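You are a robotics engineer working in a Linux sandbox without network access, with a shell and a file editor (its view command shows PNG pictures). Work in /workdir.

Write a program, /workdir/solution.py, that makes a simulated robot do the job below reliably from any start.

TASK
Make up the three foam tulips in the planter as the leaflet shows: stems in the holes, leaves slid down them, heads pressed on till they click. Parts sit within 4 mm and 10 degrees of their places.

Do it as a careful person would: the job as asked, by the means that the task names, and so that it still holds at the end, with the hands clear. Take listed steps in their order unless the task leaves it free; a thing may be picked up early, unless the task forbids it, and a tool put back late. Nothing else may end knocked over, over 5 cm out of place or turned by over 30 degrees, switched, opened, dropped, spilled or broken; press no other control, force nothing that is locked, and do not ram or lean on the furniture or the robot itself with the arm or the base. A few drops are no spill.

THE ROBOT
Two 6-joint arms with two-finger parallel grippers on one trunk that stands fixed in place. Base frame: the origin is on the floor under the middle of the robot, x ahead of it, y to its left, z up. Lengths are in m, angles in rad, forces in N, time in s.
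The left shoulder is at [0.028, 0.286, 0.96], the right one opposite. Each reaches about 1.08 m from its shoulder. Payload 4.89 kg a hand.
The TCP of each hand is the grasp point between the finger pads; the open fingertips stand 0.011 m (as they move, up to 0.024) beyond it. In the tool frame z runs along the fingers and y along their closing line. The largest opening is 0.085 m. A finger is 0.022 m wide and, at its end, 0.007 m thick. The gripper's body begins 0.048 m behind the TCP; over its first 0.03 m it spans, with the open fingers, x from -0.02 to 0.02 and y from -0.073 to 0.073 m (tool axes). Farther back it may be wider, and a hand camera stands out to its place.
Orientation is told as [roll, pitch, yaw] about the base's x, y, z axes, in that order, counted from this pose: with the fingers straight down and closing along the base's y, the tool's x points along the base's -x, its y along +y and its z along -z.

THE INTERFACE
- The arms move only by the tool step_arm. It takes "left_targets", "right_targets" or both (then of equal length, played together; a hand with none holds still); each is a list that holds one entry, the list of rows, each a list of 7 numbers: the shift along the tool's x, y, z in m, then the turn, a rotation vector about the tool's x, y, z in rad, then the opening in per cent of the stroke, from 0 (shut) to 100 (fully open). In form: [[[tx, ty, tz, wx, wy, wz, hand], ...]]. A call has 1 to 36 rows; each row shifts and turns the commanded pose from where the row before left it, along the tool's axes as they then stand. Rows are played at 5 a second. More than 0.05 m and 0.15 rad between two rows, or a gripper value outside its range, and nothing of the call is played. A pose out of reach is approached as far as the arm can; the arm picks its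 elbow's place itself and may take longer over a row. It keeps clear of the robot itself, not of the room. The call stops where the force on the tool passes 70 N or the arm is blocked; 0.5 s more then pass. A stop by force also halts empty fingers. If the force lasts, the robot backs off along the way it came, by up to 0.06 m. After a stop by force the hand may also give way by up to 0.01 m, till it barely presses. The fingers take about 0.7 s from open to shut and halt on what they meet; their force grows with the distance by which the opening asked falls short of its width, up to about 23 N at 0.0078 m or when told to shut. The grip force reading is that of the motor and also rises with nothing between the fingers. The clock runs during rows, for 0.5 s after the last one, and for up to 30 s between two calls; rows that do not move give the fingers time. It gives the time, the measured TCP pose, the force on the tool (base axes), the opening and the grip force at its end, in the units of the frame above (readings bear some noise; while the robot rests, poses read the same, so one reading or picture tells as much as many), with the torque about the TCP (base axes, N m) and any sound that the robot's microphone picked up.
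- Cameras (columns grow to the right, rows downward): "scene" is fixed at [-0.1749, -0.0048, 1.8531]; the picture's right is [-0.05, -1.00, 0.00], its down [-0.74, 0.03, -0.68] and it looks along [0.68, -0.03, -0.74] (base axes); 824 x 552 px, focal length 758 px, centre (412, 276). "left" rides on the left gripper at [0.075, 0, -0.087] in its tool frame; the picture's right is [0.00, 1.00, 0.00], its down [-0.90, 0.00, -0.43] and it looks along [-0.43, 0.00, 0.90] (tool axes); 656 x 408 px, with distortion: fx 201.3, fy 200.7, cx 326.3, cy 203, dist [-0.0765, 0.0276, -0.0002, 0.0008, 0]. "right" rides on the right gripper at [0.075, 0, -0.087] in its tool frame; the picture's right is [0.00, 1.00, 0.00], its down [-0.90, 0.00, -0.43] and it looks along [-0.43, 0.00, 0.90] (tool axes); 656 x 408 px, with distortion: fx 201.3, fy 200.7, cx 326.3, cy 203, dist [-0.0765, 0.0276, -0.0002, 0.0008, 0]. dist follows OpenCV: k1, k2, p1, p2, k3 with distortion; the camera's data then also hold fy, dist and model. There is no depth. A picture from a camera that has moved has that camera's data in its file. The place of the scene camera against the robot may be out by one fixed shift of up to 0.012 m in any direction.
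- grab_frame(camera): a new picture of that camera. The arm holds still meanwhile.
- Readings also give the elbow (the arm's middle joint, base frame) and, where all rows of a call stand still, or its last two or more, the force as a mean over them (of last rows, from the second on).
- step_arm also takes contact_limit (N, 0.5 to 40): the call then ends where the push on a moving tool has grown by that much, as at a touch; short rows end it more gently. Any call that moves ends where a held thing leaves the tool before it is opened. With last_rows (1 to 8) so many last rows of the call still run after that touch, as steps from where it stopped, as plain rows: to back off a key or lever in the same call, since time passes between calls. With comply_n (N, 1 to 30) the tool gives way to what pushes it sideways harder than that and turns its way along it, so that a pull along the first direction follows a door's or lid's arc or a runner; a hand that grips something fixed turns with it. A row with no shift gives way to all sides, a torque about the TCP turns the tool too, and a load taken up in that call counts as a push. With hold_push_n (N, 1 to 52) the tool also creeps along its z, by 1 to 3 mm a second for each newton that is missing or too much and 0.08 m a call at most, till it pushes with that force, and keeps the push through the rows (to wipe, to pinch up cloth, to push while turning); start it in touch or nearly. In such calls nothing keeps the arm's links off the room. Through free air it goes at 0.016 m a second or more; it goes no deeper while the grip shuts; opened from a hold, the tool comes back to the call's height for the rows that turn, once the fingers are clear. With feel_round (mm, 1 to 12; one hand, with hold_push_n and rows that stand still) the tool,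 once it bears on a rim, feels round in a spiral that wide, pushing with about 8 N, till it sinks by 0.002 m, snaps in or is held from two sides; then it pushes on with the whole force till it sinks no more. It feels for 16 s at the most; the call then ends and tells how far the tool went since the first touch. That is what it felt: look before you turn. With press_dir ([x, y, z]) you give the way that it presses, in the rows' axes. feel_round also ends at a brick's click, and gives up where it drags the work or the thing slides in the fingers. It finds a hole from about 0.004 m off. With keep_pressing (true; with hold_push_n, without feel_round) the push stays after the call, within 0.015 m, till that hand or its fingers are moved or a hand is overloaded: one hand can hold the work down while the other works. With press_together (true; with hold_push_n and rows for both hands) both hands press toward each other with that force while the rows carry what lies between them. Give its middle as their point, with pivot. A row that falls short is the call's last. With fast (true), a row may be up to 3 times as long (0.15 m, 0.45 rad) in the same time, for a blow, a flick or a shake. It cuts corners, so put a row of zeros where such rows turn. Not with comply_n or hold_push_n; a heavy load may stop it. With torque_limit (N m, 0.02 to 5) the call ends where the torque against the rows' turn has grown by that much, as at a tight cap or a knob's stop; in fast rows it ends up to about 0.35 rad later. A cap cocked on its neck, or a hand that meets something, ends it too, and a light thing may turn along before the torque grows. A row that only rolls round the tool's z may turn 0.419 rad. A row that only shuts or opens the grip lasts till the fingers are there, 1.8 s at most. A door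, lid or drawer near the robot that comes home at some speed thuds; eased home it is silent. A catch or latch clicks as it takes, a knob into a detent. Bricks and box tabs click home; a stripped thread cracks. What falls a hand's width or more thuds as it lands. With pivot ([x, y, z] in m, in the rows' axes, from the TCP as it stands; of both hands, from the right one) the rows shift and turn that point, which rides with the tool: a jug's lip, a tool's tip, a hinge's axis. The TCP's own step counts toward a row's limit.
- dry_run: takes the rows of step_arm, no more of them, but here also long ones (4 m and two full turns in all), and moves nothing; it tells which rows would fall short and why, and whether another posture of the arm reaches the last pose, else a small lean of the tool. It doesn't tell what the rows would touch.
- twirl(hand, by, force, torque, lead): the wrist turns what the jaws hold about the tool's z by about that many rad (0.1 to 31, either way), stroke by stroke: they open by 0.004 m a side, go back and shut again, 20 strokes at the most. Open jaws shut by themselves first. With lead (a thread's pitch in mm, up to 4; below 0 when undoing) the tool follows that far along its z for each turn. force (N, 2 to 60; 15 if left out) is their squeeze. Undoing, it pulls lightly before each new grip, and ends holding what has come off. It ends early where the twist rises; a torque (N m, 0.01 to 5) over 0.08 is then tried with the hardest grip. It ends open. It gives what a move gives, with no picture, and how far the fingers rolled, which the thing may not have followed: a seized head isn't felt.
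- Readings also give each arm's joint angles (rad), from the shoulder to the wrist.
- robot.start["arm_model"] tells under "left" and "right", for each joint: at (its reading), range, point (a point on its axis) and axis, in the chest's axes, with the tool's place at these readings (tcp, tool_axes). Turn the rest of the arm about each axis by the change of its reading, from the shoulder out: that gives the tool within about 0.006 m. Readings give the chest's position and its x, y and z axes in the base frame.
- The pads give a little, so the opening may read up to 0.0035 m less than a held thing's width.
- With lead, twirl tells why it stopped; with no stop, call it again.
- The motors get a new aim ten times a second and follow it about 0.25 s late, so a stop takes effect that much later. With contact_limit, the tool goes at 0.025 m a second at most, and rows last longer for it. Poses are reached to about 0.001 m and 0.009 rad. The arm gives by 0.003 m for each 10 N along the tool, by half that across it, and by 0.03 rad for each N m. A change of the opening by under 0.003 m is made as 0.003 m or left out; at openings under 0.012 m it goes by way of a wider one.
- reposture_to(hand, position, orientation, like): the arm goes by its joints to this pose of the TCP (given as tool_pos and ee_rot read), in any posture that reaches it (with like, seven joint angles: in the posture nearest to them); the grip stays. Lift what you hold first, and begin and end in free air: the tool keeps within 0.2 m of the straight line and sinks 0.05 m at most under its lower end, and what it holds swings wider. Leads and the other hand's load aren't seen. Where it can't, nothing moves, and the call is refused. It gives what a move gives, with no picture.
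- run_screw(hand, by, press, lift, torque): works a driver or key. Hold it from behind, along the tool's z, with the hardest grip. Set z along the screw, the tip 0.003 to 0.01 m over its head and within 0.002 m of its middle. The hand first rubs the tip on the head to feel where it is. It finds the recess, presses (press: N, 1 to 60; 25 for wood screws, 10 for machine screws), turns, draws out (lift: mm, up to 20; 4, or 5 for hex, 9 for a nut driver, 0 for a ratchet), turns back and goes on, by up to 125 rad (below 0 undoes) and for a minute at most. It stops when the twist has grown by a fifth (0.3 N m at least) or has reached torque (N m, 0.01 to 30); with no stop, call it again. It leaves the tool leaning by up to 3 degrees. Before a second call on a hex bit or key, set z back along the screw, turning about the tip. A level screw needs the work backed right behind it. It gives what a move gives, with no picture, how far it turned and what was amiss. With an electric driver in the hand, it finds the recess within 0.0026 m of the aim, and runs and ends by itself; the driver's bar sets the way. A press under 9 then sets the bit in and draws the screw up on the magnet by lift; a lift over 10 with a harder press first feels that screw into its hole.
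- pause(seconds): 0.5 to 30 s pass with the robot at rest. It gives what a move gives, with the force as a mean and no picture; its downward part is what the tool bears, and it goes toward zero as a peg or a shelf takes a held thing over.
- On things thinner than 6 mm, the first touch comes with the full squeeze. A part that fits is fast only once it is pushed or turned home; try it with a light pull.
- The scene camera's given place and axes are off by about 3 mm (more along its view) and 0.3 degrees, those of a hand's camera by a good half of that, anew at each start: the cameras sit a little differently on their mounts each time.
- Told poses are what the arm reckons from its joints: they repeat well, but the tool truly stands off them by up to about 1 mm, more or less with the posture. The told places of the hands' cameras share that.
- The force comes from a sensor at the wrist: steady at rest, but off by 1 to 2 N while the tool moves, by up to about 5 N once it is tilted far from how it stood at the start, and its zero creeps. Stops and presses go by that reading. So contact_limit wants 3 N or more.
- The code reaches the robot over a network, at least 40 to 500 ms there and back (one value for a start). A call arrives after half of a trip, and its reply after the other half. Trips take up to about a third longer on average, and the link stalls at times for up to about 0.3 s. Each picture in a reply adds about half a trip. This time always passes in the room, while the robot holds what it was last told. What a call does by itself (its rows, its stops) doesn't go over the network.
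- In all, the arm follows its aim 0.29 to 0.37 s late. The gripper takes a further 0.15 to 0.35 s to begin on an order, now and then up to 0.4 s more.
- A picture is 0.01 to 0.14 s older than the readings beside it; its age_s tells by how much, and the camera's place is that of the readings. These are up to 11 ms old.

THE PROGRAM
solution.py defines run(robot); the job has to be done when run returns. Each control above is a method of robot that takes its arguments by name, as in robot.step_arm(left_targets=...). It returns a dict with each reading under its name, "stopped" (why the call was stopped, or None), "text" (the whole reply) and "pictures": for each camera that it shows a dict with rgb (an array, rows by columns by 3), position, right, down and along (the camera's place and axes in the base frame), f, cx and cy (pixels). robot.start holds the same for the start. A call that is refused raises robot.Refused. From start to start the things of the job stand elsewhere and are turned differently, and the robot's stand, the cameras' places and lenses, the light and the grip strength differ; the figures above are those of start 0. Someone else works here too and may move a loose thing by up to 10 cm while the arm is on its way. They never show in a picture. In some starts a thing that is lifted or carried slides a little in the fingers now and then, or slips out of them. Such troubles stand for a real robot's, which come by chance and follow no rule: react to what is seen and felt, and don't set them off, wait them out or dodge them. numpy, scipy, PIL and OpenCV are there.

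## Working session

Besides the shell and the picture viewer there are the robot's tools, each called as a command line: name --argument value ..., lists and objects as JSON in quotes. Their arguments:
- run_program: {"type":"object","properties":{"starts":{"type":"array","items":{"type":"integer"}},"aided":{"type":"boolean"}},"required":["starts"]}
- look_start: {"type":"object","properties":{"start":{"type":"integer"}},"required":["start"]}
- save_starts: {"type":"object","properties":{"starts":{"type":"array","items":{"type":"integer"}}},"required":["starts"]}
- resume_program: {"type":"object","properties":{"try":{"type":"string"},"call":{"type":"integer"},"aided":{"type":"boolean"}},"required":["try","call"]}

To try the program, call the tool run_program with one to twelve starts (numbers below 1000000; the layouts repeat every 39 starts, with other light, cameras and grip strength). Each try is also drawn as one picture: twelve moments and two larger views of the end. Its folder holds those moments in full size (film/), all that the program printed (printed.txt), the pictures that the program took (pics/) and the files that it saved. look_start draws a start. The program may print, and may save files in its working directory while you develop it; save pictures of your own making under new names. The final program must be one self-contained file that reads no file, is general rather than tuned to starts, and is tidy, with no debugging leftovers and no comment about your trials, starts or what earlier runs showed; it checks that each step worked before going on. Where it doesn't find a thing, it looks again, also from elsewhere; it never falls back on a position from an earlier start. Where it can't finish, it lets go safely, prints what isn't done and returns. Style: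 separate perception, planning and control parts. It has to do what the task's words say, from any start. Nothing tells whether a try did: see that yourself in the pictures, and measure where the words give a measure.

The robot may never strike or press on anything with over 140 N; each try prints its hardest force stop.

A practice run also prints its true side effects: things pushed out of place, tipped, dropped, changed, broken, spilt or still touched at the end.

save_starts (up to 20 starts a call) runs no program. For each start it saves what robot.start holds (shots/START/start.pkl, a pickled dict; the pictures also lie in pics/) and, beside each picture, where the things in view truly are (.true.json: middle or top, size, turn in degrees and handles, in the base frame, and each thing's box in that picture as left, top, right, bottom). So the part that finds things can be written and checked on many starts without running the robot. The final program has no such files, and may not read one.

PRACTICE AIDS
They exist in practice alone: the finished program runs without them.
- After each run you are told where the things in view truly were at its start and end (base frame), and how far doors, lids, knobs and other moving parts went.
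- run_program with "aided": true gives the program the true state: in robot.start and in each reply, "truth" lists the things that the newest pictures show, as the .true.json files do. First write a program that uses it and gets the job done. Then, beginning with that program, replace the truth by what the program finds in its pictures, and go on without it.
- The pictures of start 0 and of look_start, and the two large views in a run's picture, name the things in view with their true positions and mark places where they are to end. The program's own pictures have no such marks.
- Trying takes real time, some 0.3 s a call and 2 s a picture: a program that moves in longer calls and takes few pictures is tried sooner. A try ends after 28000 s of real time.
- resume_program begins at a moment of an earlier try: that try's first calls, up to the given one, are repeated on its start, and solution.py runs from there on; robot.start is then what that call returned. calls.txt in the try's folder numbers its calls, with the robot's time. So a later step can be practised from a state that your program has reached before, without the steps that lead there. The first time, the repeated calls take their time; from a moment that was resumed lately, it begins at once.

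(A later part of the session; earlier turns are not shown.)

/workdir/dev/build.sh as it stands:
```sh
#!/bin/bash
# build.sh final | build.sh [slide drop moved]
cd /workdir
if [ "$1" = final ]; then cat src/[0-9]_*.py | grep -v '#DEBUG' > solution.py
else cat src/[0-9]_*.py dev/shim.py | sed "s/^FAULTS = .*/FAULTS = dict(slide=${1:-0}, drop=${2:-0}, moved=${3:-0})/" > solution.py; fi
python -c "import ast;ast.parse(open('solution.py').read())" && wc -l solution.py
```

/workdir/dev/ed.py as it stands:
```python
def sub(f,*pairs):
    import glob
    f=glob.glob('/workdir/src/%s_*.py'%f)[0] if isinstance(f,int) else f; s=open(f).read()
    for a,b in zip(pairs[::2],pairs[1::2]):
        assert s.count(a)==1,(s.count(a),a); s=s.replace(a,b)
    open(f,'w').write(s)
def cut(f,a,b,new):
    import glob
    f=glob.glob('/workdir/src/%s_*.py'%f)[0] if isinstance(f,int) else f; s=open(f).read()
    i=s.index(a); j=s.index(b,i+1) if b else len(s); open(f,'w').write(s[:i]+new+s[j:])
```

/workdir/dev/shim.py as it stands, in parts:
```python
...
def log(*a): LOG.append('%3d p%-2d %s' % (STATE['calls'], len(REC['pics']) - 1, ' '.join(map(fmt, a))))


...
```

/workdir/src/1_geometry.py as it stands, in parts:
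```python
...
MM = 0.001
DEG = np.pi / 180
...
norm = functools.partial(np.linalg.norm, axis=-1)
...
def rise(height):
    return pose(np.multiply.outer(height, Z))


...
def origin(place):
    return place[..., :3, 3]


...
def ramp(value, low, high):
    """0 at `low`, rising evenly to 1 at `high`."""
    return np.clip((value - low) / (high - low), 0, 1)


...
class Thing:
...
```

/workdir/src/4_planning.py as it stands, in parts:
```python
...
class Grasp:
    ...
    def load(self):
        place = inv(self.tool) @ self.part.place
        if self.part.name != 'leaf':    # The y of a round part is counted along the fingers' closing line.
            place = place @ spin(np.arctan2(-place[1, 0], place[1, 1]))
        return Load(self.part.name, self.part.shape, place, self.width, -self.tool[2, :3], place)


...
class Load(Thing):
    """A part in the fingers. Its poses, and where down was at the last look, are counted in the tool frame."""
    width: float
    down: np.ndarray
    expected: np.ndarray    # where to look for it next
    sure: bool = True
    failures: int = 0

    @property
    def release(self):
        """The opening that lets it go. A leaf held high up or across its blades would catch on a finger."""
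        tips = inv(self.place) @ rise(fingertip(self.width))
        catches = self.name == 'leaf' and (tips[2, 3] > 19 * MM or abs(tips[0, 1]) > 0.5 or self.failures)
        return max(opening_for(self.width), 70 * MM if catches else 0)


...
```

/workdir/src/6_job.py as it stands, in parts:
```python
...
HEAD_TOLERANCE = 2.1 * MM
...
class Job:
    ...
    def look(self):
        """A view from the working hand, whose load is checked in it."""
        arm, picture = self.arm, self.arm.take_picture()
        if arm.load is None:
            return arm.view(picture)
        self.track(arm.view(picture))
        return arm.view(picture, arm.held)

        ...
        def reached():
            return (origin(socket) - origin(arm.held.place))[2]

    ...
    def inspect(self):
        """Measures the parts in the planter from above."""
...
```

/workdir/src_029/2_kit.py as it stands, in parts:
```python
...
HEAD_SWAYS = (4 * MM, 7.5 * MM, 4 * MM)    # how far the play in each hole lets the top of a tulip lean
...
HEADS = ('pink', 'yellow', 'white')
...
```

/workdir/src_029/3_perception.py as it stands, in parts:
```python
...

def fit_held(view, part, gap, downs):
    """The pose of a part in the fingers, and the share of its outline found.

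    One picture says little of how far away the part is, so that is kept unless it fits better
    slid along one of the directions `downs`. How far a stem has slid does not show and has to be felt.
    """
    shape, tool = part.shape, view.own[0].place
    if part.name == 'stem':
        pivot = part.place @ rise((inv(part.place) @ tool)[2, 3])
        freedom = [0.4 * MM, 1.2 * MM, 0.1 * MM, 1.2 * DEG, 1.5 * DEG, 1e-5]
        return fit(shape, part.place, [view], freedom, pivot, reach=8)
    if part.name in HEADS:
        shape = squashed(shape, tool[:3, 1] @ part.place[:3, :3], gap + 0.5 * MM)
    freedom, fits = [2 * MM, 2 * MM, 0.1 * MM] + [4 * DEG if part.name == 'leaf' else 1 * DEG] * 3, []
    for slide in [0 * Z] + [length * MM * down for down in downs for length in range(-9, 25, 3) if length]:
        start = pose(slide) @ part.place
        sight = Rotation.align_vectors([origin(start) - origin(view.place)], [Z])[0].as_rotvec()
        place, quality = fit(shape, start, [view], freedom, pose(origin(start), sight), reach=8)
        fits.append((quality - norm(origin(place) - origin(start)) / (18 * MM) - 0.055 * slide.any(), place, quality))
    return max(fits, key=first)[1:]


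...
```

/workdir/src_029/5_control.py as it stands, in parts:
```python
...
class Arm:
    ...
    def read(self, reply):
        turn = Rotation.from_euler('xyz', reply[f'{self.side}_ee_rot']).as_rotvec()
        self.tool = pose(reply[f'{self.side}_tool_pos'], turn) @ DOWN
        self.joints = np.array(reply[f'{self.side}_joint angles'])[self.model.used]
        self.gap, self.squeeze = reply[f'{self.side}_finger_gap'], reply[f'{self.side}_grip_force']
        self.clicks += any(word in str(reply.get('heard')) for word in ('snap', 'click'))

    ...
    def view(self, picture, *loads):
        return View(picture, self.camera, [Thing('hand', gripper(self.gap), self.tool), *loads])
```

resume_program --try "031_start186" --call 177 --aided true

```text
start 186: the program ran to its end; ended at 456 s after 17 calls; force stops 0; side effects: leaves is still touched; picture: runs/037_start186/film.png
truly, at the start (base frame, m): tulip planter middle [0.855, -0.263, 0.749], turned -145.0 degrees; tulip stem middle [0.884, -0.395, 0.796], turned -56.0 degrees; tulip stem middle [0.935, -0.361, 0.796], turned -56.0 degrees; tulip stem middle [0.987, -0.326, 0.796], turned -56.0 degrees; tulip leaf sleeve middle [0.685, 0.097, 0.757], turned -153.0 degrees; tulip leaf sleeve middle [0.558, 0.162, 0.757], turned 90.0 degrees; tulip leaf sleeve middle [0.715, -0.221, 0.757], turned -81.0 degrees; tulip head middle [0.784, -0.178, 0.75], turned -63.0 degrees; tulip head middle [0.756, -0.102, 0.75], turned -68.0 degrees; tulip head middle [0.68, -0.156, 0.75], turned -61.0 degrees; leaf board middle [0.577, 0.026, 0.733], turned -45.0 degrees; flower board middle [0.651, -0.049, 0.73], turned -45.0 degrees
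truly, at the end (base frame, m): tulip planter middle [0.856, -0.264, 0.749], turned -145.0 degrees; tulip stem middle [0.896, -0.236, 0.798], turned -40.0 degrees; tulip stem middle [0.815, -0.293, 0.798], turned -56.0 degrees; tulip stem middle [0.853, -0.265, 0.818], turned -32.0 degrees; tulip leaf sleeve middle [0.685, 0.097, 0.757], turned -153.0 degrees; tulip leaf sleeve middle [0.535, 0.156, 0.851], turned 139.0 degrees; tulip leaf sleeve middle [0.715, -0.221, 0.757], turned -81.0 degrees; tulip head middle [0.784, -0.178, 0.75], turned -63.0 degrees; tulip head middle [0.756, -0.102, 0.75], turned -68.0 degrees; tulip head middle [0.68, -0.156, 0.75], turned -61.0 degrees; leaf board middle [0.577, 0.026, 0.733], turned -45.0 degrees; flower board middle [0.651, -0.049, 0.73], turned -45.0 degrees; leaflet middle [0.926, -0.037, 0.853], turned -46.0 degrees
-0.35 -0.06 0
[[ 7.07106781e-01 -5.41675220e-01  4.54519478e-01  5.15316868e-01]
 [-7.07106781e-01 -5.41675220e-01  4.54519478e-01  1.37344916e-01]
 [-1.22464680e-16 -6.42787610e-01 -7.66044443e-01  8.40000000e-01]
 [ 0.00000000e+00  0.00000000e+00  0.00000000e+00  1.00000000e+00]]
above [ 0. -1. 19.] 27 [0.524, 0.146, 0.826] gap 0.0144 tips 0.0924 F [1.6 1.1 0.7] gap 
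open [ 0. -7. 19.] 27 [0.527, 0.149, 0.83] gap 0.0259 tips 0.0889 F [1.5 0.9 0.8] gap 
touch True [0.5155 0.137  0.7668]
touch [ 0. -7. 19.] 27 [0.528, 0.149, 0.757] gap 0.0263 tips 0.0157 F [2.4 0.5 2.0] gap 
touch True [0.5153 0.1369 0.7665]
touch [ 0. -7. 19.] 27 [0.528, 0.149, 0.757] gap 0.0263 tips 0.0154 F [1.3 1.3 1.8] gap 
touch True [0.5159 0.1373 0.7666]
touch [ 0. -8. 19.] 26 [0.529, 0.15, 0.757] gap 0.0263 tips 0.0154 F [2.8 1.6 2.3] gap 
touch False [0.5157 0.1372 0.7649]
touch [ 0. -8. 19.] 27 [0.529, 0.15, 0.756] gap 0.0285 tips 0.0132 F [-0.5 -2.6 26.6] g
lifted [  1. -24.  14.] 28 [0.535, 0.156, 0.851] gap 0.0603 tips 0.0868 F [1.2 0.4 -0.5] gap
```

```bash
cd /workdir && grep -v '    mv' runs/031_start192/log.txt | awk '$1>=215' | grep -E "yellow|TOUCH|PRESS|END|planter|leaf', 1" | cut -c1-150 | tail -90
```

```text
221 p58   held 0.67 None 24.80 <yellow e[-1.4 -0.9 -0.8] t0.2/0.0> d [-0.1 0.4 0.2]
223 p59   held 0.61 None 24.80 <yellow e[-0.9 -1.2 -0.7] t0.3/1.0> d [-0.1 0.5 0.3]
223 p59   planter 0.85 [-1.0 0.4 -0.0] 0.30
225 p60   held 0.60 None 32.50 <yellow e[-1.4 -1.0 -0.3] t0.7/1.0> d [-0.1 0.3 0.2]
225 p60   planter 0.85 [-0.8 0.6 0.0] 0.21
232 p61   measure ('yellow', 1) 0.75 [1.0] <yellow e[-2.1 -1.9 -1.1] t1.2/1.0> off 3.07 0.00
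235 p62   planter 0.83 [-0.8 0.3 -0.0] 0.25
235 p62   measure ('yellow', 1) 0.74 [1.0] <yellow e[-1.5 -1.7 -1.1] t1.3/1.0> off 3.31 -0.00
237 p62   TOUCH [-0.4 -0.6 1.8] drag [-3.1 2.5 0.0]
239 p62   PRESS 26 [-2.8 4.0 0.6] 1
250 p65   planter 0.87 [-0.9 -0.0 -0.0] 0.16
250 p65   measure ('leaf', 1) 0.74 [0.9 0.9 0.9] <leaf e[-1.1 -0.9 -1.0] t1.4/0.0 y0.7> off 1.77 2.02
250 p65   measure ('yellow', 1) 0.88 [1.0 1.0 1.0] <yellow e[-0.9 -0.5 -0.9] t1.5/2.0> off 3.85 -0.02
252 p66   planter 0.80 [0.6 0.5 -0.0] -0.20
254 p66   TOUCH [0.5 -0.6 0.8] drag [2.2 -1.7 0.0]
260 p67   planter 0.83 [0.9 0.8 -0.0] 0.07
260 p67   measure ('yellow', 1) 0.79 [1.0] <yellow e[-1.6 0.1 -0.1] t1.6/2.0> off 4.15 -0.02
263 p67   TOUCH [-0.3 -0.2 1.0] drag [-0.8 -4.9 0.0]
275 p70   planter 0.89 [0.3 0.5 -0.0] -0.03
275 p70   measure ('leaf', 1) 0.77 [1.0 0.9 1.0] <leaf e[-1.0 -0.3 -0.9] t1.0/0.0 y0.5> off 1.33 1.75
275 p70   measure ('yellow', 1) 0.85 [1.0 1.0 1.0] <yellow e[-1.4 -0.8 -0.7] t1.4/1.0> off 2.52 -0.01
277 p71   planter 0.79 [1.1 0.4 -0.0] 0.18
282 p71   TOUCH [-0.1 0.3 0.6] drag [2.4 -1.2 0.0]
288 p72   planter 0.84 [0.5 0.7 -0.0] -0.00
288 p72   measure ('yellow', 1) 0.80 [1.0] <yellow e[-1.7 -0.2 -0.1] t1.2/1.0> off 1.61 -0.01
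290 p72   TOUCH [-0.0 0.4 0.7] drag [-1.9 1.2 0.0]
302 p75   planter 0.88 [0.5 0.2 -0.0] 0.19
302 p75   measure ('leaf', 1) 0.82 [1.0 1.0 1.0] <leaf e[-0.8 -0.3 -0.4] t0.9/0.0 y-0.6> off 0.90 1.69
302 p75   measure ('yellow', 1) 0.84 [1.0 1.0 1.0] <yellow e[-0.5 -0.7 -0.7] t2.1/1.0> off 3.85 -0.02
304 p76   planter 0.85 [0.5 0.7 -0.0] 0.01
304 p76   measure ('yellow', 1) 0.80 [1.0] <yellow e[-1.2 0.0 -0.1] t1.7/1.0> off 2.68 -0.02
306 p76   TOUCH [-0.6 -0.5 0.7] drag [-3.4 0.9 0.0]
318 p79   planter 0.90 [0.5 0.5 -0.0] 0.03
318 p79   measure ('leaf', 1) 0.83 [1.0 1.0 1.0] <leaf e[-0.7 -0.6 -0.9] t0.7/0.0 y-0.1> off 1.38 2.19
318 p79   measure ('yellow', 1) 0.82 [1.0 1.0 1.0] <yellow e[-0.6 -1.0 -0.8] t2.5/2.0> off 4.59 -0.03
320 p80   planter 0.86 [0.8 0.7 -0.0] 0.02
320 p80   measure ('yellow', 1) 0.78 [1.0] <yellow e[-1.4 -0.6 -0.1] t2.1/2.0> off 3.58 -0.03
323 p80   TOUCH [-0.1 0.2 1.0] drag [-4.4 1.6 0.0]
335 p83   planter 0.88 [0.7 0.2 -0.0] 0.03
335 p83   measure ('leaf', 1) 0.82 [1.0 1.0 1.0] <leaf e[-0.4 -0.3 -0.6] t0.7/0.0 y-0.1> off 1.07 2.23
335 p83   measure ('yellow', 1) 0.83 [1.0 1.0 1.0] <yellow e[-0.6 -1.1 -0.8] t2.5/2.0> off 4.48 -0.03
337 p84   planter 0.83 [0.8 1.1 -0.0] -0.05
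337 p84   measure ('yellow', 1) 0.80 [1.0] <yellow e[-1.5 -0.6 -0.1] t2.1/2.0> off 3.36 -0.03
340 p84   TOUCH [-0.5 0.2 0.7] drag [-4.1 1.7 0.0]
352 p87   planter 0.88 [0.6 0.7 -0.0] 0.03
352 p87   measure ('leaf', 1) 0.84 [1.0 0.9 1.0] <leaf e[-1.2 -0.7 -0.5] t0.5/0.0 y-0.1> off 1.06 2.18
352 p87   measure ('yellow', 1) 0.88 [1.0 1.0 1.0] <yellow e[-0.4 -0.4 -0.7] t2.5/2.0> off 4.52 -0.01
354 p88   planter 0.84 [0.9 0.9 -0.0] -0.04
354 p88   measure ('yellow', 1) 0.78 [1.0] <yellow e[-1.2 0.0 -0.1] t2.2/2.0> off 3.42 -0.01
357 p88   TOUCH [-0.5 0.3 1.0] drag [-3.2 3.2 0.0]
369 p91   planter 0.88 [1.0 0.5 -0.0] 0.07
369 p91   measure ('leaf', 1) 0.82 [1.0 1.0 1.0] <leaf e[-1.1 -0.7 -1.1] t0.5/0.0 y-0.1> off 1.57 2.14
369 p91   measure ('yellow', 1) 0.83 [1.0 1.0 1.0] <yellow e[-0.3 -0.8 -0.7] t2.6/2.0> off 4.65 -0.01
371 p92   planter 0.80 [0.8 0.8 -0.0] -0.10
371 p92   measure ('yellow', 1) 0.75 [1.0] <yellow e[-0.8 0.1 -0.1] t2.3/2.0> off 3.68 -0.01
376 p92   TOUCH [0.0 0.5 1.0] drag [-3.7 3.2 0.0]
388 p95   planter 0.87 [1.0 0.6 -0.0] 0.06
388 p95   measure ('leaf', 1) 0.82 [1.0 1.0 1.0] <leaf e[-0.3 -0.7 -1.6] t0.5/0.0 y-0.3> off 2.06 2.95
388 p95   measure ('yellow', 1) 0.84 [1.0 1.0 1.0] <yellow e[-1.2 -0.7 -0.8] t2.5/2.0> off 4.04 -0.02
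390 p96   planter 0.83 [1.0 0.7 -0.0] 0.08
390 p96   measure ('yellow', 1) 0.78 [1.0] <yellow e[-1.8 -0.1 -0.1] t2.2/2.0> off 3.09 -0.02
392 p96   TOUCH [-0.3 -0.1 0.7] drag [-3.6 2.1 0.0]
404 p99   planter 0.88 [1.1 0.6 -0.0] -0.08
404 p99   measure ('leaf', 1) 0.82 [1.0 1.0 1.0] <leaf e[-0.4 -0.6 -1.9] t0.5/0.0 y-0.1> off 1.33 3.13
404 p99   measure ('yellow', 1) 0.83 [1.0 1.0 1.0] <yellow e[-0.6 -0.9 -0.8] t2.4/2.0> off 3.81 -0.02
404 p99 END stem 0 <stem e[-0.6 -0.2 -0.1] t0.0/1.0> 1.59 -0.01 True
404 p99 END stem 2 <stem e[0.5 -0.7 -0.1] t0.0/1.0> 1.88 -0.00 True
404 p99 END stem 1 <stem e[-1.6 0.5 -0.1] t0.0/2.0> 0.94 -0.01 True
404 p99 END leaf 1 <leaf e[-0.6 -0.5 -0.6] t0.0/0.0 y-3.3> 1.34 3.13 True
404 p99 END leaf 2 <leaf e[-0.5 -0.7 0.4] t0.0/0.0 y-2.3> 1.12 2.34 True
404 p99 END leaf 0 <leaf e[-0.6 -1.2 0.4] t0.0/0.0 y1.7> 1.06 -1.37 True
404 p99 END pink 0 <pink e[-1.6 0.8 -0.1] t0.0/1.0> 0.98 -0.00 True
404 p99 END white 2 <white e[1.5 -0.7 -0.1] t0.0/1.0> 1.93 0.00 True
404 p99 END yellow 1 <yellow e[-3.6 1.5 -0.1] t0.0/2.0> 3.89 -0.02 True
```

```bash
cd /workdir && cat > dev/t99.py <<'E'
import glob,re,numpy as np
np.set_printoptions(precision=1,suppress=True)
n=0;res=[]
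for f in sorted(glob.glob('runs/0[23]*/log.txt')):
    if int(f[5:8])<24 or int(f[5:8])>31: continue
    L=[l for l in open(f) if '    mv' not in l]
    ev={}; cur=None
    for i,l in enumerate(L):
        m=re.search(r"measure \('(pink|white|yellow)', \d\) [\d.]+ \[([^\]]*)\].* off ([\d.]+)",l)
        if m:
            cur=m[1]
            if len(m[2].split())==3: ev.setdefault(cur,[]).append(m[3])
        m=re.search(r'TOUCH .* drag \[(\S+) (\S+)',l)
        if m and 'PRESS' not in L[i+1]: ev.setdefault(cur,[]).append('>%d'%np.degrees(np.arctan2(float(m[2]),float(m[1]))))
    for k,v in ev.items():
        if any(x[0]=='>' for x in v): print(f[5:17],k,' '.join(v))
E
python dev/t99.py
```

```text
024_start152 yellow 3.30 >-153 3.19 >-155 4.07 >-171 2.16
024_start155 white 2.46 >150 1.31
024_start157 pink 2.21 >12 1.69
024_start157 yellow 3.07 >24 1.34
024_start160 white 2.14 >154 1.21 1.24 1.08 1.28 1.40
024_start160 yellow 1.94 2.50 >104 2.61 >147 2.25 2.79 >170 1.81
031_start175 yellow 1.91 >1 1.37
031_start177 yellow 2.74 >30 2.75 >61 3.14 >91 2.85 >62 2.06
031_start188 white 1.58 >-42 1.76
031_start188 yellow 2.44 >43 2.13
031_start189 yellow 2.71 >127 2.42 >104 2.36
031_start190 pink 2.07 2.02 >-101 1.25
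031_start190 yellow 3.85 >-161 1.83 1.76
031_start191 pink 2.26 >53 3.09 >-81 1.55
031_start192 pink 1.18 >-37 2.25 >-26 1.20 1.27 1.12 1.20 1.00 1.16 0.92
031_start192 yellow 3.85 >-99 2.52 >147 3.85 >165 4.59 >160 4.48 >157 4.52 >135 4.65 >139 4.04 >149 3.81
031_start193 white 2.58 >117 2.04
```

```bash
cd /workdir && cp -r src src_031 && cat > dev/e1.py <<'E'
import sys; sys.path.insert(0,'dev')
from ed import *
sub(3,'''def fit_held(view, part, gap, downs):''','''def fit_held(view, part, gap, ways):''',
'''    slid along one of the directions `downs`. How far a stem has slid does not show and has to be felt.''',
'''    shifted along one of the directions `ways`. How far a stem has slid does not show and has to be felt.''',
'''    freedom, fits = [2 * MM, 2 * MM, 0.1 * MM] + [4 * DEG if part.name == 'leaf' else 1 * DEG] * 3, []
    for slide in [0 * Z] + [length * MM * down for down in downs for length in range(-9, 25, 3) if length]:''',
'''    turn, doubt = (4 * DEG, 0.055) if part.name == 'leaf' else (1 * DEG, 0.1)
    freedom, fits = [2 * MM, 2 * MM, 0.1 * MM, turn, turn, turn], []
    for slide in [0 * Z] + [length * MM * way for way in ways for length in range(-9, 28, 3) if length]:''',
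'''- 0.055 * slide.any()''','''- doubt * slide.any()''')
sub(4,'''    sure: bool = True
    failures: int = 0
''','''    sure: bool = True
    felt: bool = False      # whether its height is known by touch
    failures: int = 0

    def lower(self, by):
        """Takes into account that its foot has been felt to be so much lower than was thought."""
        self.place = self.expected = self.place @ rise(-by)
        self.felt = True
''')
E
grep -n "load.expected" src/*.py
```

```text
src/6_job.py:270:        arm.load.place[1, 3] = arm.load.expected[1, 3] = (inv(tool) @ part.place)[1, 3]
src/6_job.py:280:        expected = Thing(load.name, load.shape, arm.tool @ load.expected)
src/6_job.py:287:            load.expected = load.place
src/6_job.py:369:            load.place = load.expected = load.expected @ rise(origin(tool)[2] - origin(arm.tool)[2])
src/6_job.py:423:                load.place = load.expected = load.expected @ rise(reached())
```

```bash
cd /workdir && python - <<'E'
s=open('dev/e1.py').read()
s=s.replace("""        self.place = self.expected = self.place @ rise(-by)
""","""        self.place = self.expected = (self.expected if self.name == 'stem' else self.place) @ rise(-by)
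""")
s+='''
sub(6,"""        former_down = arm.tool[:3, :3] @ load.down
        expected = Thing(load.name, load.shape, arm.tool @ load.expected)
        place, quality = fit_held(view, expected, arm.gap, [-Z, former_down][:1 + (former_down[2] > -0.94)])
""","""        expected = Thing(load.name, load.shape, arm.tool @ load.expected)
        if load.felt:
            sight = (origin(expected.place) - origin(view.place)) @ expected.place[:3, :2]
            ways = [sign * expected.place[:3, :2] @ sight / norm(sight) for sign in (1, -1)]
        else:
            former_down = arm.tool[:3, :3] @ load.down
            ways = [-Z, former_down][:1 + (former_down[2] > -0.94)]
        place, quality = fit_held(view, expected, arm.gap, ways)
""",
"""        # A stem's foot is easily taken for a hole or a shadow, so errors in its lean are not let add up.
        if load.name != 'stem':
            load.expected = load.place
""","""        # A stem's foot is easily taken for a hole, and a head's outline varies with its petals,
        # so small changes in these are not let add up from look to look.
        if load.name == 'leaf' or (load.name in HEADS and norm(origin(load.place - load.expected)) > 7 * MM):
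            load.expected = load.place
""",
"""            load.place = load.expected = load.expected @ rise(origin(tool)[2] - origin(arm.tool)[2])
""","""            load.lower(origin(arm.tool)[2] - origin(tool)[2])
""",
"""        for attempt, aside in enumerate(np.array([0, 0, 2.5, -2.5, 0, 5, -5]) * MM):
""","""        for attempt, aside in enumerate(np.array([0, 0, 1, -1, 0, 2, -2]) * (1.5 if load.name in HEADS else 2.5) * MM):
""",
"""            elif reached() < -3 * MM:
                # An early touch means that the load has slid down in the fingers.
                load.place = load.expected = load.expected @ rise(reached())
""","""            elif reached() < (3 if load.name in HEADS else -3) * MM:
                load.lower(-reached())
""",
"""        self.presses = {}       # for each head that is set on but has not clicked: the forces left to try
""","""        self.presses = {}       # for each head that is set on but has not clicked: the forces left to try
        self.draws = {}         # for each head: which way it was last drawn upright, and how far past the middle
""",
"""            for offset in [1 * MM] if force else [-HEAD_SWAYS[step[1]], 1.7 * MM]:
""","""            former, past = self.draws.get(step, (-inward, 0))
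            past = past + 1.2 * MM if former @ inward > 0.3 else 2 * MM     # It has fallen back the same way.
            if not force:
                self.draws[step] = inward, past
            for offset in [1 * MM] if force else [-HEAD_SWAYS[step[1]], past]:
""",
"""        for ease in np.linspace(0, 1, 9):
            self.inspect()
""","""        for attempt in range(TRUINGS + 1):
            self.inspect()
""",
"""shift > HEAD_TOLERANCE + ease * MM]
            if ease == 1 or not turned + leaning:
""","""shift > HEAD_TOLERANCE + ramp(attempt, 0, 8) * MM]
            if attempt == TRUINGS or not turned + leaning:
""",
"""HEAD_TOLERANCE = 2.1 * MM
""","""HEAD_TOLERANCE = 2.1 * MM
TRUINGS = 12                # how many rounds of such corrections are made at most
""")
'''
open('dev/e1.py','w').write(s)
E
python dev/e1.py && dev/build.sh && awk 'length>120' src/*.py | grep -v DEBUG
```

```text
2343 solution.py
```

```bash
cd /workdir && dev/build.sh 0.25 0 0
```

```text
2343 solution.py
```

run_program --starts '[185,192,195,196,197,198,199,200,201,202,203,204]' --aided true

```text
start 185: the program ran to its end; ended at 1055 s after 439 calls; force stops 0; side effects: none; picture: runs/038_start185/film.png
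truly, at the start (base frame, m): tulip planter middle [0.742, -0.165, 0.749], turned 45.0 degrees; tulip stem middle [0.843, -0.344, 0.796], turned -36.0 degrees; tulip stem middle [0.879, -0.293, 0.796], turned -36.0 degrees; tulip stem middle [0.915, -0.243, 0.796], turned -36.0 degrees; tulip leaf sleeve middle [0.511, 0.0, 0.767], turned -131.0 degrees; tulip leaf sleeve middle [0.654, 0.129, 0.733], turned -43.0 degrees; tulip leaf sleeve middle [0.665, 0.168, 0.757], turned 159.0 degrees; tulip head middle [0.639, -0.041, 0.76], turned -59.0 degrees; tulip head middle [0.43, 0.091, 0.75], turned 118.0 degrees; tulip head middle [0.509, 0.103, 0.75], turned 118.0 degrees; stem rack middle [0.877, -0.293, 0.736], turned -36.0 degrees; leaf board middle [0.577, 0.025, 0.733], turned -45.0 degrees; leaflet middle [0.892, -0.006, 0.853], turned -46.0 degrees; flower board middle [0.658, -0.069, 0.73], turned -55.0 degrees
truly, at the end (base frame, m): tulip planter middle [0.742, -0.165, 0.749], turned 45.0 degrees; tulip stem middle [0.706, -0.199, 0.798], turned -19.0 degrees; tulip stem middle [0.778, -0.13, 0.798], turned -30.0 degrees; tulip stem middle [0.743, -0.165, 0.818], turned -38.0 degrees; tulip leaf sleeve middle [0.706, -0.2, 0.813], turned -75.0 degrees; tulip leaf sleeve middle [0.778, -0.13, 0.813], turned -70.0 degrees; tulip leaf sleeve middle [0.742, -0.165, 0.813], turned 114.0 degrees; tulip head middle [0.706, -0.198, 0.884], turned -65.0 degrees; tulip head middle [0.743, -0.166, 0.904], turned 84.0 degrees; tulip head middle [0.778, -0.131, 0.884], turned 87.0 degrees
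The three tulips are made up.

start 192: the program ran to its end; ended at 1172 s after 463 calls; force stops 0; side effects: none; picture: runs/038_start192/film.png
truly, at the start (base frame, m): tulip planter middle [0.71, -0.143, 0.749], turned 133.0 degrees; tulip stem middle [0.817, -0.374, 0.796], turned -70.0 degrees; tulip stem middle [0.875, -0.352, 0.796], turned -70.0 degrees; tulip stem middle [0.934, -0.331, 0.796], turned -70.0 degrees; tulip leaf sleeve middle [0.612, 0.176, 0.757], turned -138.0 degrees; tulip leaf sleeve middle [0.444, 0.102, 0.757], turned -138.0 degrees; tulip leaf sleeve middle [0.515, 0.161, 0.757], turned 157.0 degrees; tulip head middle [0.579, -0.164, 0.75], turned -143.0 degrees; tulip head middle [0.769, -0.274, 0.75], turned 152.0 degrees; tulip head middle [0.649, -0.222, 0.75], turned -159.0 degrees; leaf board middle [0.506, 0.026, 0.733], turned -45.0 degrees; flower board middle [0.581, -0.049, 0.73], turned -45.0 degrees; leaflet middle [0.841, -0.008, 0.853], turned -45.0 degrees; stem rack middle [0.874, -0.351, 0.736], turned -70.0 degrees
truly, at the end (base frame, m): tulip planter middle [0.71, -0.143, 0.749], turned 133.0 degrees; tulip stem middle [0.675, -0.106, 0.798], turned -43.0 degrees; tulip stem middle [0.744, -0.18, 0.798], turned -59.0 degrees; tulip stem middle [0.711, -0.143, 0.818], turned -52.0 degrees; tulip leaf sleeve middle [0.676, -0.106, 0.813], turned -159.0 degrees; tulip leaf sleeve middle [0.744, -0.18, 0.813], turned 20.0 degrees; tulip leaf sleeve middle [0.71, -0.143, 0.813], turned 19.0 degrees; tulip head middle [0.743, -0.181, 0.884], turned -150.0 degrees; tulip head middle [0.711, -0.143, 0.904], turned 168.0 degrees; tulip head middle [0.674, -0.107, 0.884], turned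 -113.0 degrees
Setback: a move was stopped in row 15 (right hand): the held thing left the tool
Setback: the leaf part is not in the hand
Setback: a move was stopped in row 7 (right hand): the held thing left the tool
Setback: the leaf part is not in the hand
Setback: the white part is no longer where it was
The three tulips are made up.

start 195: the program ran to its end; ended at 1309 s after 491 calls; force stops 0; side effects: none; picture: runs/038_start195/film.png
truly, at the start (base frame, m): tulip planter middle [0.744, -0.089, 0.749], turned -50.0 degrees; tulip stem middle [0.847, -0.215, 0.796], turned -71.0 degrees; tulip stem middle [0.905, -0.195, 0.796], turned -71.0 degrees; tulip stem middle [0.964, -0.175, 0.796], turned -71.0 degrees; tulip leaf sleeve middle [0.465, 0.163, 0.757], turned -10.0 degrees; tulip leaf sleeve middle [0.625, -0.079, 0.757], turned 128.0 degrees; tulip leaf sleeve middle [0.601, -0.118, 0.757], turned -50.0 degrees; tulip head middle [0.531, 0.246, 0.75], turned -90.0 degrees; tulip head middle [0.654, -0.003, 0.738], turned -173.0 degrees; tulip head middle [0.666, -0.164, 0.75], turned -104.0 degrees; leaflet middle [0.768, 0.117, 0.853], turned -44.0 degrees; leaf board middle [0.506, 0.096, 0.733], turned -45.0 degrees; stem rack middle [0.904, -0.194, 0.736], turned -71.0 degrees; flower board middle [0.581, 0.022, 0.73], turned -45.0 degrees
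truly, at the end (base frame, m): tulip planter middle [0.744, -0.089, 0.749], turned -50.0 degrees; tulip stem middle [0.713, -0.05, 0.798], turned -61.0 degrees; tulip stem middle [0.777, -0.128, 0.798], turned -69.0 degrees; tulip stem middle [0.744, -0.089, 0.818], turned -70.0 degrees; tulip leaf sleeve middle [0.744, -0.089, 0.813], turned 19.0 degrees; tulip leaf sleeve middle [0.776, -0.128, 0.813], turned -169.0 degrees; tulip leaf sleeve middle [0.712, -0.05, 0.813], turned 10.0 degrees; tulip head middle [0.713, -0.051, 0.884], turned 4.0 degrees; tulip head middle [0.743, -0.09, 0.904], turned -110.0 degrees; tulip head middle [0.777, -0.128, 0.884], turned -109.0 degrees
Setback: the pink part is no longer where it was
The three tulips are made up.

start 196: the program ran to its end; ended at 564 s after 255 calls; force stops 0; side effects: none; picture: runs/038_start196/film.png
truly, at the start (base frame, m): tulip planter middle [0.688, -0.157, 0.749], turned -143.0 degrees; tulip stem middle [0.844, -0.397, 0.796], turned -58.0 degrees; tulip stem middle [0.897, -0.364, 0.796], turned -58.0 degrees; tulip stem middle [0.949, -0.33, 0.796], turned -58.0 degrees; tulip leaf sleeve middle [0.643, 0.126, 0.757], turned -9.0 degrees; tulip leaf sleeve middle [0.448, 0.016, 0.757], turned -148.0 degrees; tulip leaf sleeve middle [0.546, 0.158, 0.757], turned -11.0 degrees; tulip head middle [0.544, -0.111, 0.76], turned 111.0 degrees; tulip head middle [0.763, -0.282, 0.75], turned 9.0 degrees; tulip head middle [0.754, -0.379, 0.75], turned -91.0 degrees; leaf board middle [0.542, -0.01, 0.733], turned -45.0 degrees; flower board middle [0.616, -0.084, 0.73], turned -45.0 degrees; leaflet middle [0.89, -0.059, 0.853], turned -46.0 degrees
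truly, at the end (base frame, m): tulip planter middle [0.688, -0.157, 0.749], turned -143.0 degrees; tulip stem middle [0.729, -0.127, 0.798], turned -30.0 degrees; tulip stem middle [0.648, -0.187, 0.798], turned -41.0 degrees; tulip stem middle [0.689, -0.157, 0.818], turned -34.0 degrees; tulip leaf sleeve middle [0.728, -0.127, 0.813], turned -80.0 degrees; tulip leaf sleeve middle [0.689, -0.157, 0.813], turned 101.0 degrees; tulip leaf sleeve middle [0.648, -0.187, 0.813], turned -83.0 degrees; tulip head middle [0.729, -0.127, 0.884], turned 98.0 degrees; tulip head middle [0.691, -0.157, 0.904], turned 52.0 degrees; tulip head middle [0.647, -0.185, 0.884], turned -70.0 degrees
The three tulips are made up.

start 197: the program ran to its end; ended at 1505 s after 614 calls; force stops 0; side effects: none; picture: runs/038_start197/film.png
truly, at the start (base frame, m): tulip planter middle [0.705, -0.179, 0.749], turned -167.0 degrees; tulip stem middle [0.813, -0.386, 0.796], turned -54.0 degrees; tulip stem middle [0.864, -0.35, 0.796], turned -54.0 degrees; tulip stem middle [0.914, -0.314, 0.796], turned -54.0 degrees; tulip leaf sleeve middle [0.64, 0.151, 0.767], turned -17.0 degrees; tulip leaf sleeve middle [0.597, 0.084, 0.767], turned 96.0 degrees; tulip leaf sleeve middle [0.427, 0.018, 0.757], turned -167.0 degrees; tulip head middle [0.632, -0.087, 0.75], turned 156.0 degrees; tulip head middle [0.471, 0.169, 0.75], turned -1.0 degrees; tulip head middle [0.794, -0.277, 0.75], turned 54.0 degrees; leaf board middle [0.595, 0.117, 0.733], turned -44.0 degrees; stem rack middle [0.862, -0.349, 0.736], turned -54.0 degrees; leaflet middle [0.865, -0.036, 0.853], turned -46.0 degrees; flower board middle [0.581, -0.049, 0.73], turned -45.0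 degrees
truly, at the end (base frame, m): tulip planter middle [0.705, -0.179, 0.749], turned -167.0 degrees; tulip stem middle [0.754, -0.167, 0.798], turned -36.0 degrees; tulip stem middle [0.657, -0.189, 0.798], turned -34.0 degrees; tulip stem middle [0.708, -0.18, 0.818], turned -54.0 degrees; tulip leaf sleeve middle [0.657, -0.189, 0.813], turned 77.0 degrees; tulip leaf sleeve middle [0.754, -0.167, 0.813], turned 74.0 degrees; tulip leaf sleeve middle [0.707, -0.179, 0.813], turned 72.0 degrees; tulip head middle [0.753, -0.166, 0.884], turned 162.0 degrees; tulip head middle [0.583, -0.073, 0.76], turned -124.0 degrees; tulip head middle [0.657, -0.188, 0.884], turned 63.0 degrees
Setback: a move was stopped in row 22 (right hand): the held thing left the tool
Setback: the leaf part is not in the hand
Setback: a move was stopped in row 9 (right hand): the held thing left the tool
Setback: the yellow part is not in the hand
Setback: a move was stopped in row 24 (right hand): the held thing left the tool
Stopping: no more progress is being made
Not done: the stem of tulip 2 is 6.8 mm from its place; the yellow head of tulip 2 is not fitted.

start 198: the program ran to its end; ended at 805 s after 333 calls; force stops 0; side effects: none; picture: runs/038_start198/film.png
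truly, at the start (base frame, m): tulip planter middle [0.75, -0.096, 0.749], turned -44.0 degrees; tulip stem middle [0.802, -0.266, 0.796], turned -54.0 degrees; tulip stem middle [0.852, -0.229, 0.796], turned -54.0 degrees; tulip stem middle [0.902, -0.193, 0.796], turned -54.0 degrees; tulip leaf sleeve middle [0.681, -0.191, 0.757], turned -23.0 degrees; tulip leaf sleeve middle [0.456, 0.064, 0.767], turned 91.0 degrees; tulip leaf sleeve middle [0.422, 0.12, 0.757], turned 35.0 degrees; tulip head middle [0.633, -0.043, 0.737], turned -145.0 degrees; tulip head middle [0.746, -0.221, 0.75], turned -138.0 degrees; tulip head middle [0.621, -0.11, 0.75], turned -164.0 degrees; leaf board middle [0.535, 0.102, 0.733], turned -45.0 degrees; flower board middle [0.594, 0.018, 0.73], turned -38.0 degrees; leaflet middle [0.863, 0.047, 0.853], turned -44.0 degrees; stem rack middle [0.85, -0.229, 0.736], turned -54.0 degrees
truly, at the end (base frame, m): tulip planter middle [0.75, -0.096, 0.749], turned -44.0 degrees; tulip stem middle [0.787, -0.13, 0.798], turned -35.0 degrees; tulip stem middle [0.714, -0.061, 0.798], turned -35.0 degrees; tulip stem middle [0.75, -0.097, 0.818], turned -49.0 degrees; tulip leaf sleeve middle [0.75, -0.095, 0.813], turned 23.0 degrees; tulip leaf sleeve middle [0.786, -0.13, 0.813], turned 19.0 degrees; tulip leaf sleeve middle [0.714, -0.061, 0.813], turned 18.0 degrees; tulip head middle [0.715, -0.061, 0.884], turned 47.0 degrees; tulip head middle [0.751, -0.098, 0.904], turned -120.0 degrees; tulip head middle [0.788, -0.131, 0.884], turned -164.0 degrees
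The three tulips are made up.

start 199: the program ran to its end; ended at 618 s after 283 calls; force stops 0; side effects: none; picture: runs/038_start199/film.png
truly, at the start (base frame, m): tulip planter middle [0.817, -0.151, 0.749], turned -47.0 degrees; tulip stem middle [0.878, -0.345, 0.796], turned -47.0 degrees; tulip stem middle [0.924, -0.303, 0.796], turned -47.0 degrees; tulip stem middle [0.969, -0.261, 0.796], turned -47.0 degrees; tulip leaf sleeve middle [0.782, -0.247, 0.757], turned -178.0 degrees; tulip leaf sleeve middle [0.478, 0.053, 0.757], turned -113.0 degrees; tulip leaf sleeve middle [0.519, 0.141, 0.757], turned -141.0 degrees; tulip head middle [0.651, -0.16, 0.75], turned -88.0 degrees; tulip head middle [0.702, -0.201, 0.75], turned 97.0 degrees; tulip head middle [0.707, 0.098, 0.75], turned 14.0 degrees; leaf board middle [0.577, 0.026, 0.733], turned -45.0 degrees; flower board middle [0.651, -0.049, 0.73], turned -45.0 degrees; stem rack middle [0.922, -0.302, 0.736], turned -47.0 degrees
truly, at the end (base frame, m): tulip planter middle [0.817, -0.151, 0.749], turned -47.0 degrees; tulip stem middle [0.783, -0.114, 0.798], turned -33.0 degrees; tulip stem middle [0.851, -0.188, 0.798], turned -37.0 degrees; tulip stem middle [0.816, -0.15, 0.818], turned -41.0 degrees; tulip leaf sleeve middle [0.851, -0.187, 0.813], turned -162.0 degrees; tulip leaf sleeve middle [0.817, -0.151, 0.813], turned -163.0 degrees; tulip leaf sleeve middle [0.783, -0.114, 0.813], turned -162.0 degrees; tulip head middle [0.784, -0.114, 0.884], turned -82.0 degrees; tulip head middle [0.815, -0.149, 0.904], turned 94.0 degrees; tulip head middle [0.852, -0.188, 0.884], turned -2.0 degrees
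The three tulips are made up.

start 200: the program ran to its end; ended at 704 s after 299 calls; force stops 0; side effects: none; picture: runs/038_start200/film.png
truly, at the start (base frame, m): tulip planter middle [0.742, -0.065, 0.749], turned -44.0 degrees; tulip stem middle [0.87, -0.285, 0.796], turned -60.0 degrees; tulip stem middle [0.924, -0.253, 0.796], turned -60.0 degrees; tulip stem middle [0.977, -0.222, 0.796], turned -60.0 degrees; tulip leaf sleeve middle [0.404, 0.097, 0.757], turned 160.0 degrees; tulip leaf sleeve middle [0.501, 0.194, 0.757], turned 170.0 degrees; tulip leaf sleeve middle [0.676, -0.173, 0.757], turned -169.0 degrees; tulip head middle [0.64, -0.098, 0.75], turned -149.0 degrees; tulip head middle [0.576, 0.251, 0.75], turned 180.0 degrees; tulip head middle [0.499, -0.036, 0.75], turned -163.0 degrees; leaf board middle [0.506, 0.096, 0.733], turned -45.0 degrees; flower board middle [0.581, 0.022, 0.73], turned -45.0 degrees; leaflet middle [0.841, 0.063, 0.853], turned -45.0 degrees
truly, at the end (base frame, m): tulip planter middle [0.742, -0.065, 0.749], turned -44.0 degrees; tulip stem middle [0.706, -0.031, 0.798], turned -34.0 degrees; tulip stem middle [0.777, -0.1, 0.798], turned -47.0 degrees; tulip stem middle [0.742, -0.065, 0.818], turned -49.0 degrees; tulip leaf sleeve middle [0.777, -0.099, 0.813], turned -161.0 degrees; tulip leaf sleeve middle [0.706, -0.03, 0.813], turned -159.0 degrees; tulip leaf sleeve middle [0.741, -0.065, 0.813], turned -161.0 degrees; tulip head middle [0.707, -0.031, 0.884], turned -89.0 degrees; tulip head middle [0.741, -0.065, 0.904], turned 151.0 degrees; tulip head middle [0.776, -0.101, 0.884], turned -174.0 degrees
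Setback: the pink part is no longer where it was
The three tulips are made up.

start 201: the program ran to its end; ended at 1566 s after 599 calls; force stops 0; side effects: none; picture: runs/038_start201/film.png
truly, at the start (base frame, m): tulip planter middle [0.732, -0.158, 0.749], turned -146.0 degrees; tulip stem middle [0.784, -0.279, 0.796], turned -61.0 degrees; tulip stem middle [0.838, -0.249, 0.796], turned -61.0 degrees; tulip stem middle [0.893, -0.219, 0.796], turned -61.0 degrees; tulip leaf sleeve middle [0.648, -0.118, 0.757], turned 25.0 degrees; tulip leaf sleeve middle [0.601, 0.11, 0.767], turned 4.0 degrees; tulip leaf sleeve middle [0.554, 0.212, 0.757], turned 108.0 degrees; tulip head middle [0.464, 0.181, 0.75], turned -93.0 degrees; tulip head middle [0.664, 0.012, 0.76], turned 111.0 degrees; tulip head middle [0.596, -0.029, 0.76], turned -29.0 degrees; leaf board middle [0.551, 0.079, 0.733], turned -44.0 degrees; flower board middle [0.614, -0.018, 0.73], turned -38.0 degrees; stem rack middle [0.837, -0.248, 0.736], turned -61.0 degrees; leaflet middle [0.896, -0.002, 0.853], turned -48.0 degrees
truly, at the end (base frame, m): tulip planter middle [0.732, -0.158, 0.749], turned -146.0 degrees; tulip stem middle [0.774, -0.129, 0.798], turned -41.0 degrees; tulip stem middle [0.691, -0.186, 0.798], turned -53.0 degrees; tulip stem middle [0.733, -0.158, 0.818], turned -55.0 degrees; tulip leaf sleeve middle [0.773, -0.129, 0.813], turned -85.0 degrees; tulip leaf sleeve middle [0.69, -0.185, 0.813], turned 101.0 degrees; tulip leaf sleeve middle [0.732, -0.158, 0.813], turned 101.0 degrees; tulip head middle [0.775, -0.13, 0.884], turned -133.0 degrees; tulip head middle [0.733, -0.159, 0.904], turned 151.0 degrees; tulip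 head middle [0.691, -0.186, 0.884], turned -44.0 degrees
Setback: something is in the way of the leaf part
Setback: something is in the way of the leaf part
Setback: something is in the way of the leaf part
Setback: something is in the way of the leaf part
Setback: something is in the way of the leaf part
Setback: something is in the way of the leaf part
Setback: something is in the way of the leaf part
Setback: something is in the way of the leaf part
The three tulips are made up.

start 202: the program ran to its end; ended at 728 s after 292 calls; force stops 0; side effects: none; picture: runs/038_start202/film.png
truly, at the start (base frame, m): tulip planter middle [0.731, -0.062, 0.749], turned -51.0 degrees; tulip stem middle [0.802, -0.301, 0.796], turned -40.0 degrees; tulip stem middle [0.842, -0.253, 0.796], turned -40.0 degrees; tulip stem middle [0.881, -0.206, 0.796], turned -40.0 degrees; tulip leaf sleeve middle [0.429, 0.146, 0.757], turned -81.0 degrees; tulip leaf sleeve middle [0.595, -0.099, 0.757], turned 137.0 degrees; tulip leaf sleeve middle [0.549, 0.209, 0.729], turned 161.0 degrees; tulip head middle [0.74, -0.204, 0.75], turned -23.0 degrees; tulip head middle [0.547, 0.292, 0.75], turned -104.0 degrees; tulip head middle [0.67, -0.14, 0.75], turned 89.0 degrees; leaf board middle [0.515, 0.084, 0.733], turned -44.0 degrees; flower board middle [0.581, 0.022, 0.73], turned -45.0 degrees
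truly, at the end (base frame, m): tulip planter middle [0.731, -0.062, 0.749], turned -51.0 degrees; tulip stem middle [0.699, -0.023, 0.798], turned -12.0 degrees; tulip stem middle [0.763, -0.101, 0.798], turned -36.0 degrees; tulip stem middle [0.732, -0.062, 0.818], turned -31.0 degrees; tulip leaf sleeve middle [0.7, -0.023, 0.813], turned -169.0 degrees; tulip leaf sleeve middle [0.731, -0.062, 0.813], turned -172.0 degrees; tulip leaf sleeve middle [0.763, -0.101, 0.813], turned -172.0 degrees; tulip head middle [0.698, -0.021, 0.884], turned -14.0 degrees; tulip head middle [0.733, -0.062, 0.904], turned -96.0 degrees; tulip head middle [0.764, -0.101, 0.884], turned 79.0 degrees
The three tulips are made up.

start 203: the program ran to its end; ended at 543 s after 245 calls; force stops 0; side effects: none; picture: runs/038_start203/film.png
truly, at the start (base frame, m): tulip planter middle [0.677, -0.146, 0.749], turned -79.0 degrees; tulip stem middle [0.838, -0.389, 0.796], turned -25.0 degrees; tulip stem middle [0.864, -0.333, 0.796], turned -25.0 degrees; tulip stem middle [0.891, -0.276, 0.796], turned -25.0 degrees; tulip leaf sleeve middle [0.402, 0.051, 0.757], turned -30.0 degrees; tulip leaf sleeve middle [0.524, 0.211, 0.757], turned 22.0 degrees; tulip leaf sleeve middle [0.512, 0.0, 0.767], turned 132.0 degrees; tulip head middle [0.627, 0.153, 0.75], turned 69.0 degrees; tulip head middle [0.817, -0.233, 0.75], turned -72.0 degrees; tulip head middle [0.607, 0.026, 0.76], turned 118.0 degrees; leaf board middle [0.506, 0.026, 0.733], turned -45.0 degrees; flower board middle [0.581, -0.049, 0.73], turned -45.0 degrees; leaflet middle [0.843, -0.002, 0.853], turned -45.0 degrees
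truly, at the end (base frame, m): tulip planter middle [0.677, -0.146, 0.749], turned -79.0 degrees; tulip stem middle [0.676, -0.147, 0.818], turned -3.0 degrees; tulip stem middle [0.686, -0.196, 0.798], turned -26.0 degrees; tulip stem middle [0.667, -0.097, 0.798], turned -11.0 degrees; tulip leaf sleeve middle [0.676, -0.147, 0.813], turned -16.0 degrees; tulip leaf sleeve middle [0.667, -0.097, 0.813], turned -15.0 degrees; tulip leaf sleeve middle [0.686, -0.196, 0.813], turned -13.0 degrees; tulip head middle [0.667, -0.098, 0.884], turned 46.0 degrees; tulip head middle [0.676, -0.147, 0.904], turned -68.0 degrees; tulip head middle [0.686, -0.197, 0.884], turned 96.0 degrees
The three tulips are made up.

start 204: the program ran to its end; ended at 897 s after 367 calls; force stops 0; side effects: none; picture: runs/038_start204/film.png
truly, at the start (base frame, m): tulip planter middle [0.764, -0.195, 0.749], turned -29.0 degrees; tulip stem middle [0.82, -0.373, 0.796], turned -40.0 degrees; tulip stem middle [0.859, -0.325, 0.796], turned -40.0 degrees; tulip stem middle [0.899, -0.277, 0.796], turned -40.0 degrees; tulip leaf sleeve middle [0.431, 0.036, 0.757], turned 94.0 degrees; tulip leaf sleeve middle [0.527, 0.089, 0.757], turned -130.0 degrees; tulip leaf sleeve middle [0.638, 0.106, 0.757], turned -109.0 degrees; tulip head middle [0.679, -0.068, 0.76], turned 40.0 degrees; tulip head middle [0.676, -0.265, 0.75], turned -75.0 degrees; tulip head middle [0.562, -0.18, 0.75], turned 155.0 degrees; leaf board middle [0.542, -0.01, 0.733], turned -45.0 degrees; flower board middle [0.616, -0.084, 0.73], turned -45.0 degrees; leaflet middle [0.876, -0.059, 0.853], turned -45.0 degrees
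truly, at the end (base frame, m): tulip planter middle [0.764, -0.195, 0.749], turned -29.0 degrees; tulip stem middle [0.809, -0.219, 0.798], turned -26.0 degrees; tulip stem middle [0.721, -0.171, 0.798], turned -17.0 degrees; tulip stem middle [0.765, -0.195, 0.818], turned -34.0 degrees; tulip leaf sleeve middle [0.765, -0.195, 0.813], turned 32.0 degrees; tulip leaf sleeve middle [0.721, -0.171, 0.813], turned 31.0 degrees; tulip leaf sleeve middle [0.809, -0.219, 0.813], turned -143.0 degrees; tulip head middle [0.721, -0.171, 0.884], turned 34.0 degrees; tulip head middle [0.765, -0.196, 0.904], turned -114.0 degrees; tulip head middle [0.81, -0.219, 0.884], turned -147.0 degrees
Setback: the white part is no longer where it was
The three tulips are made up.
```

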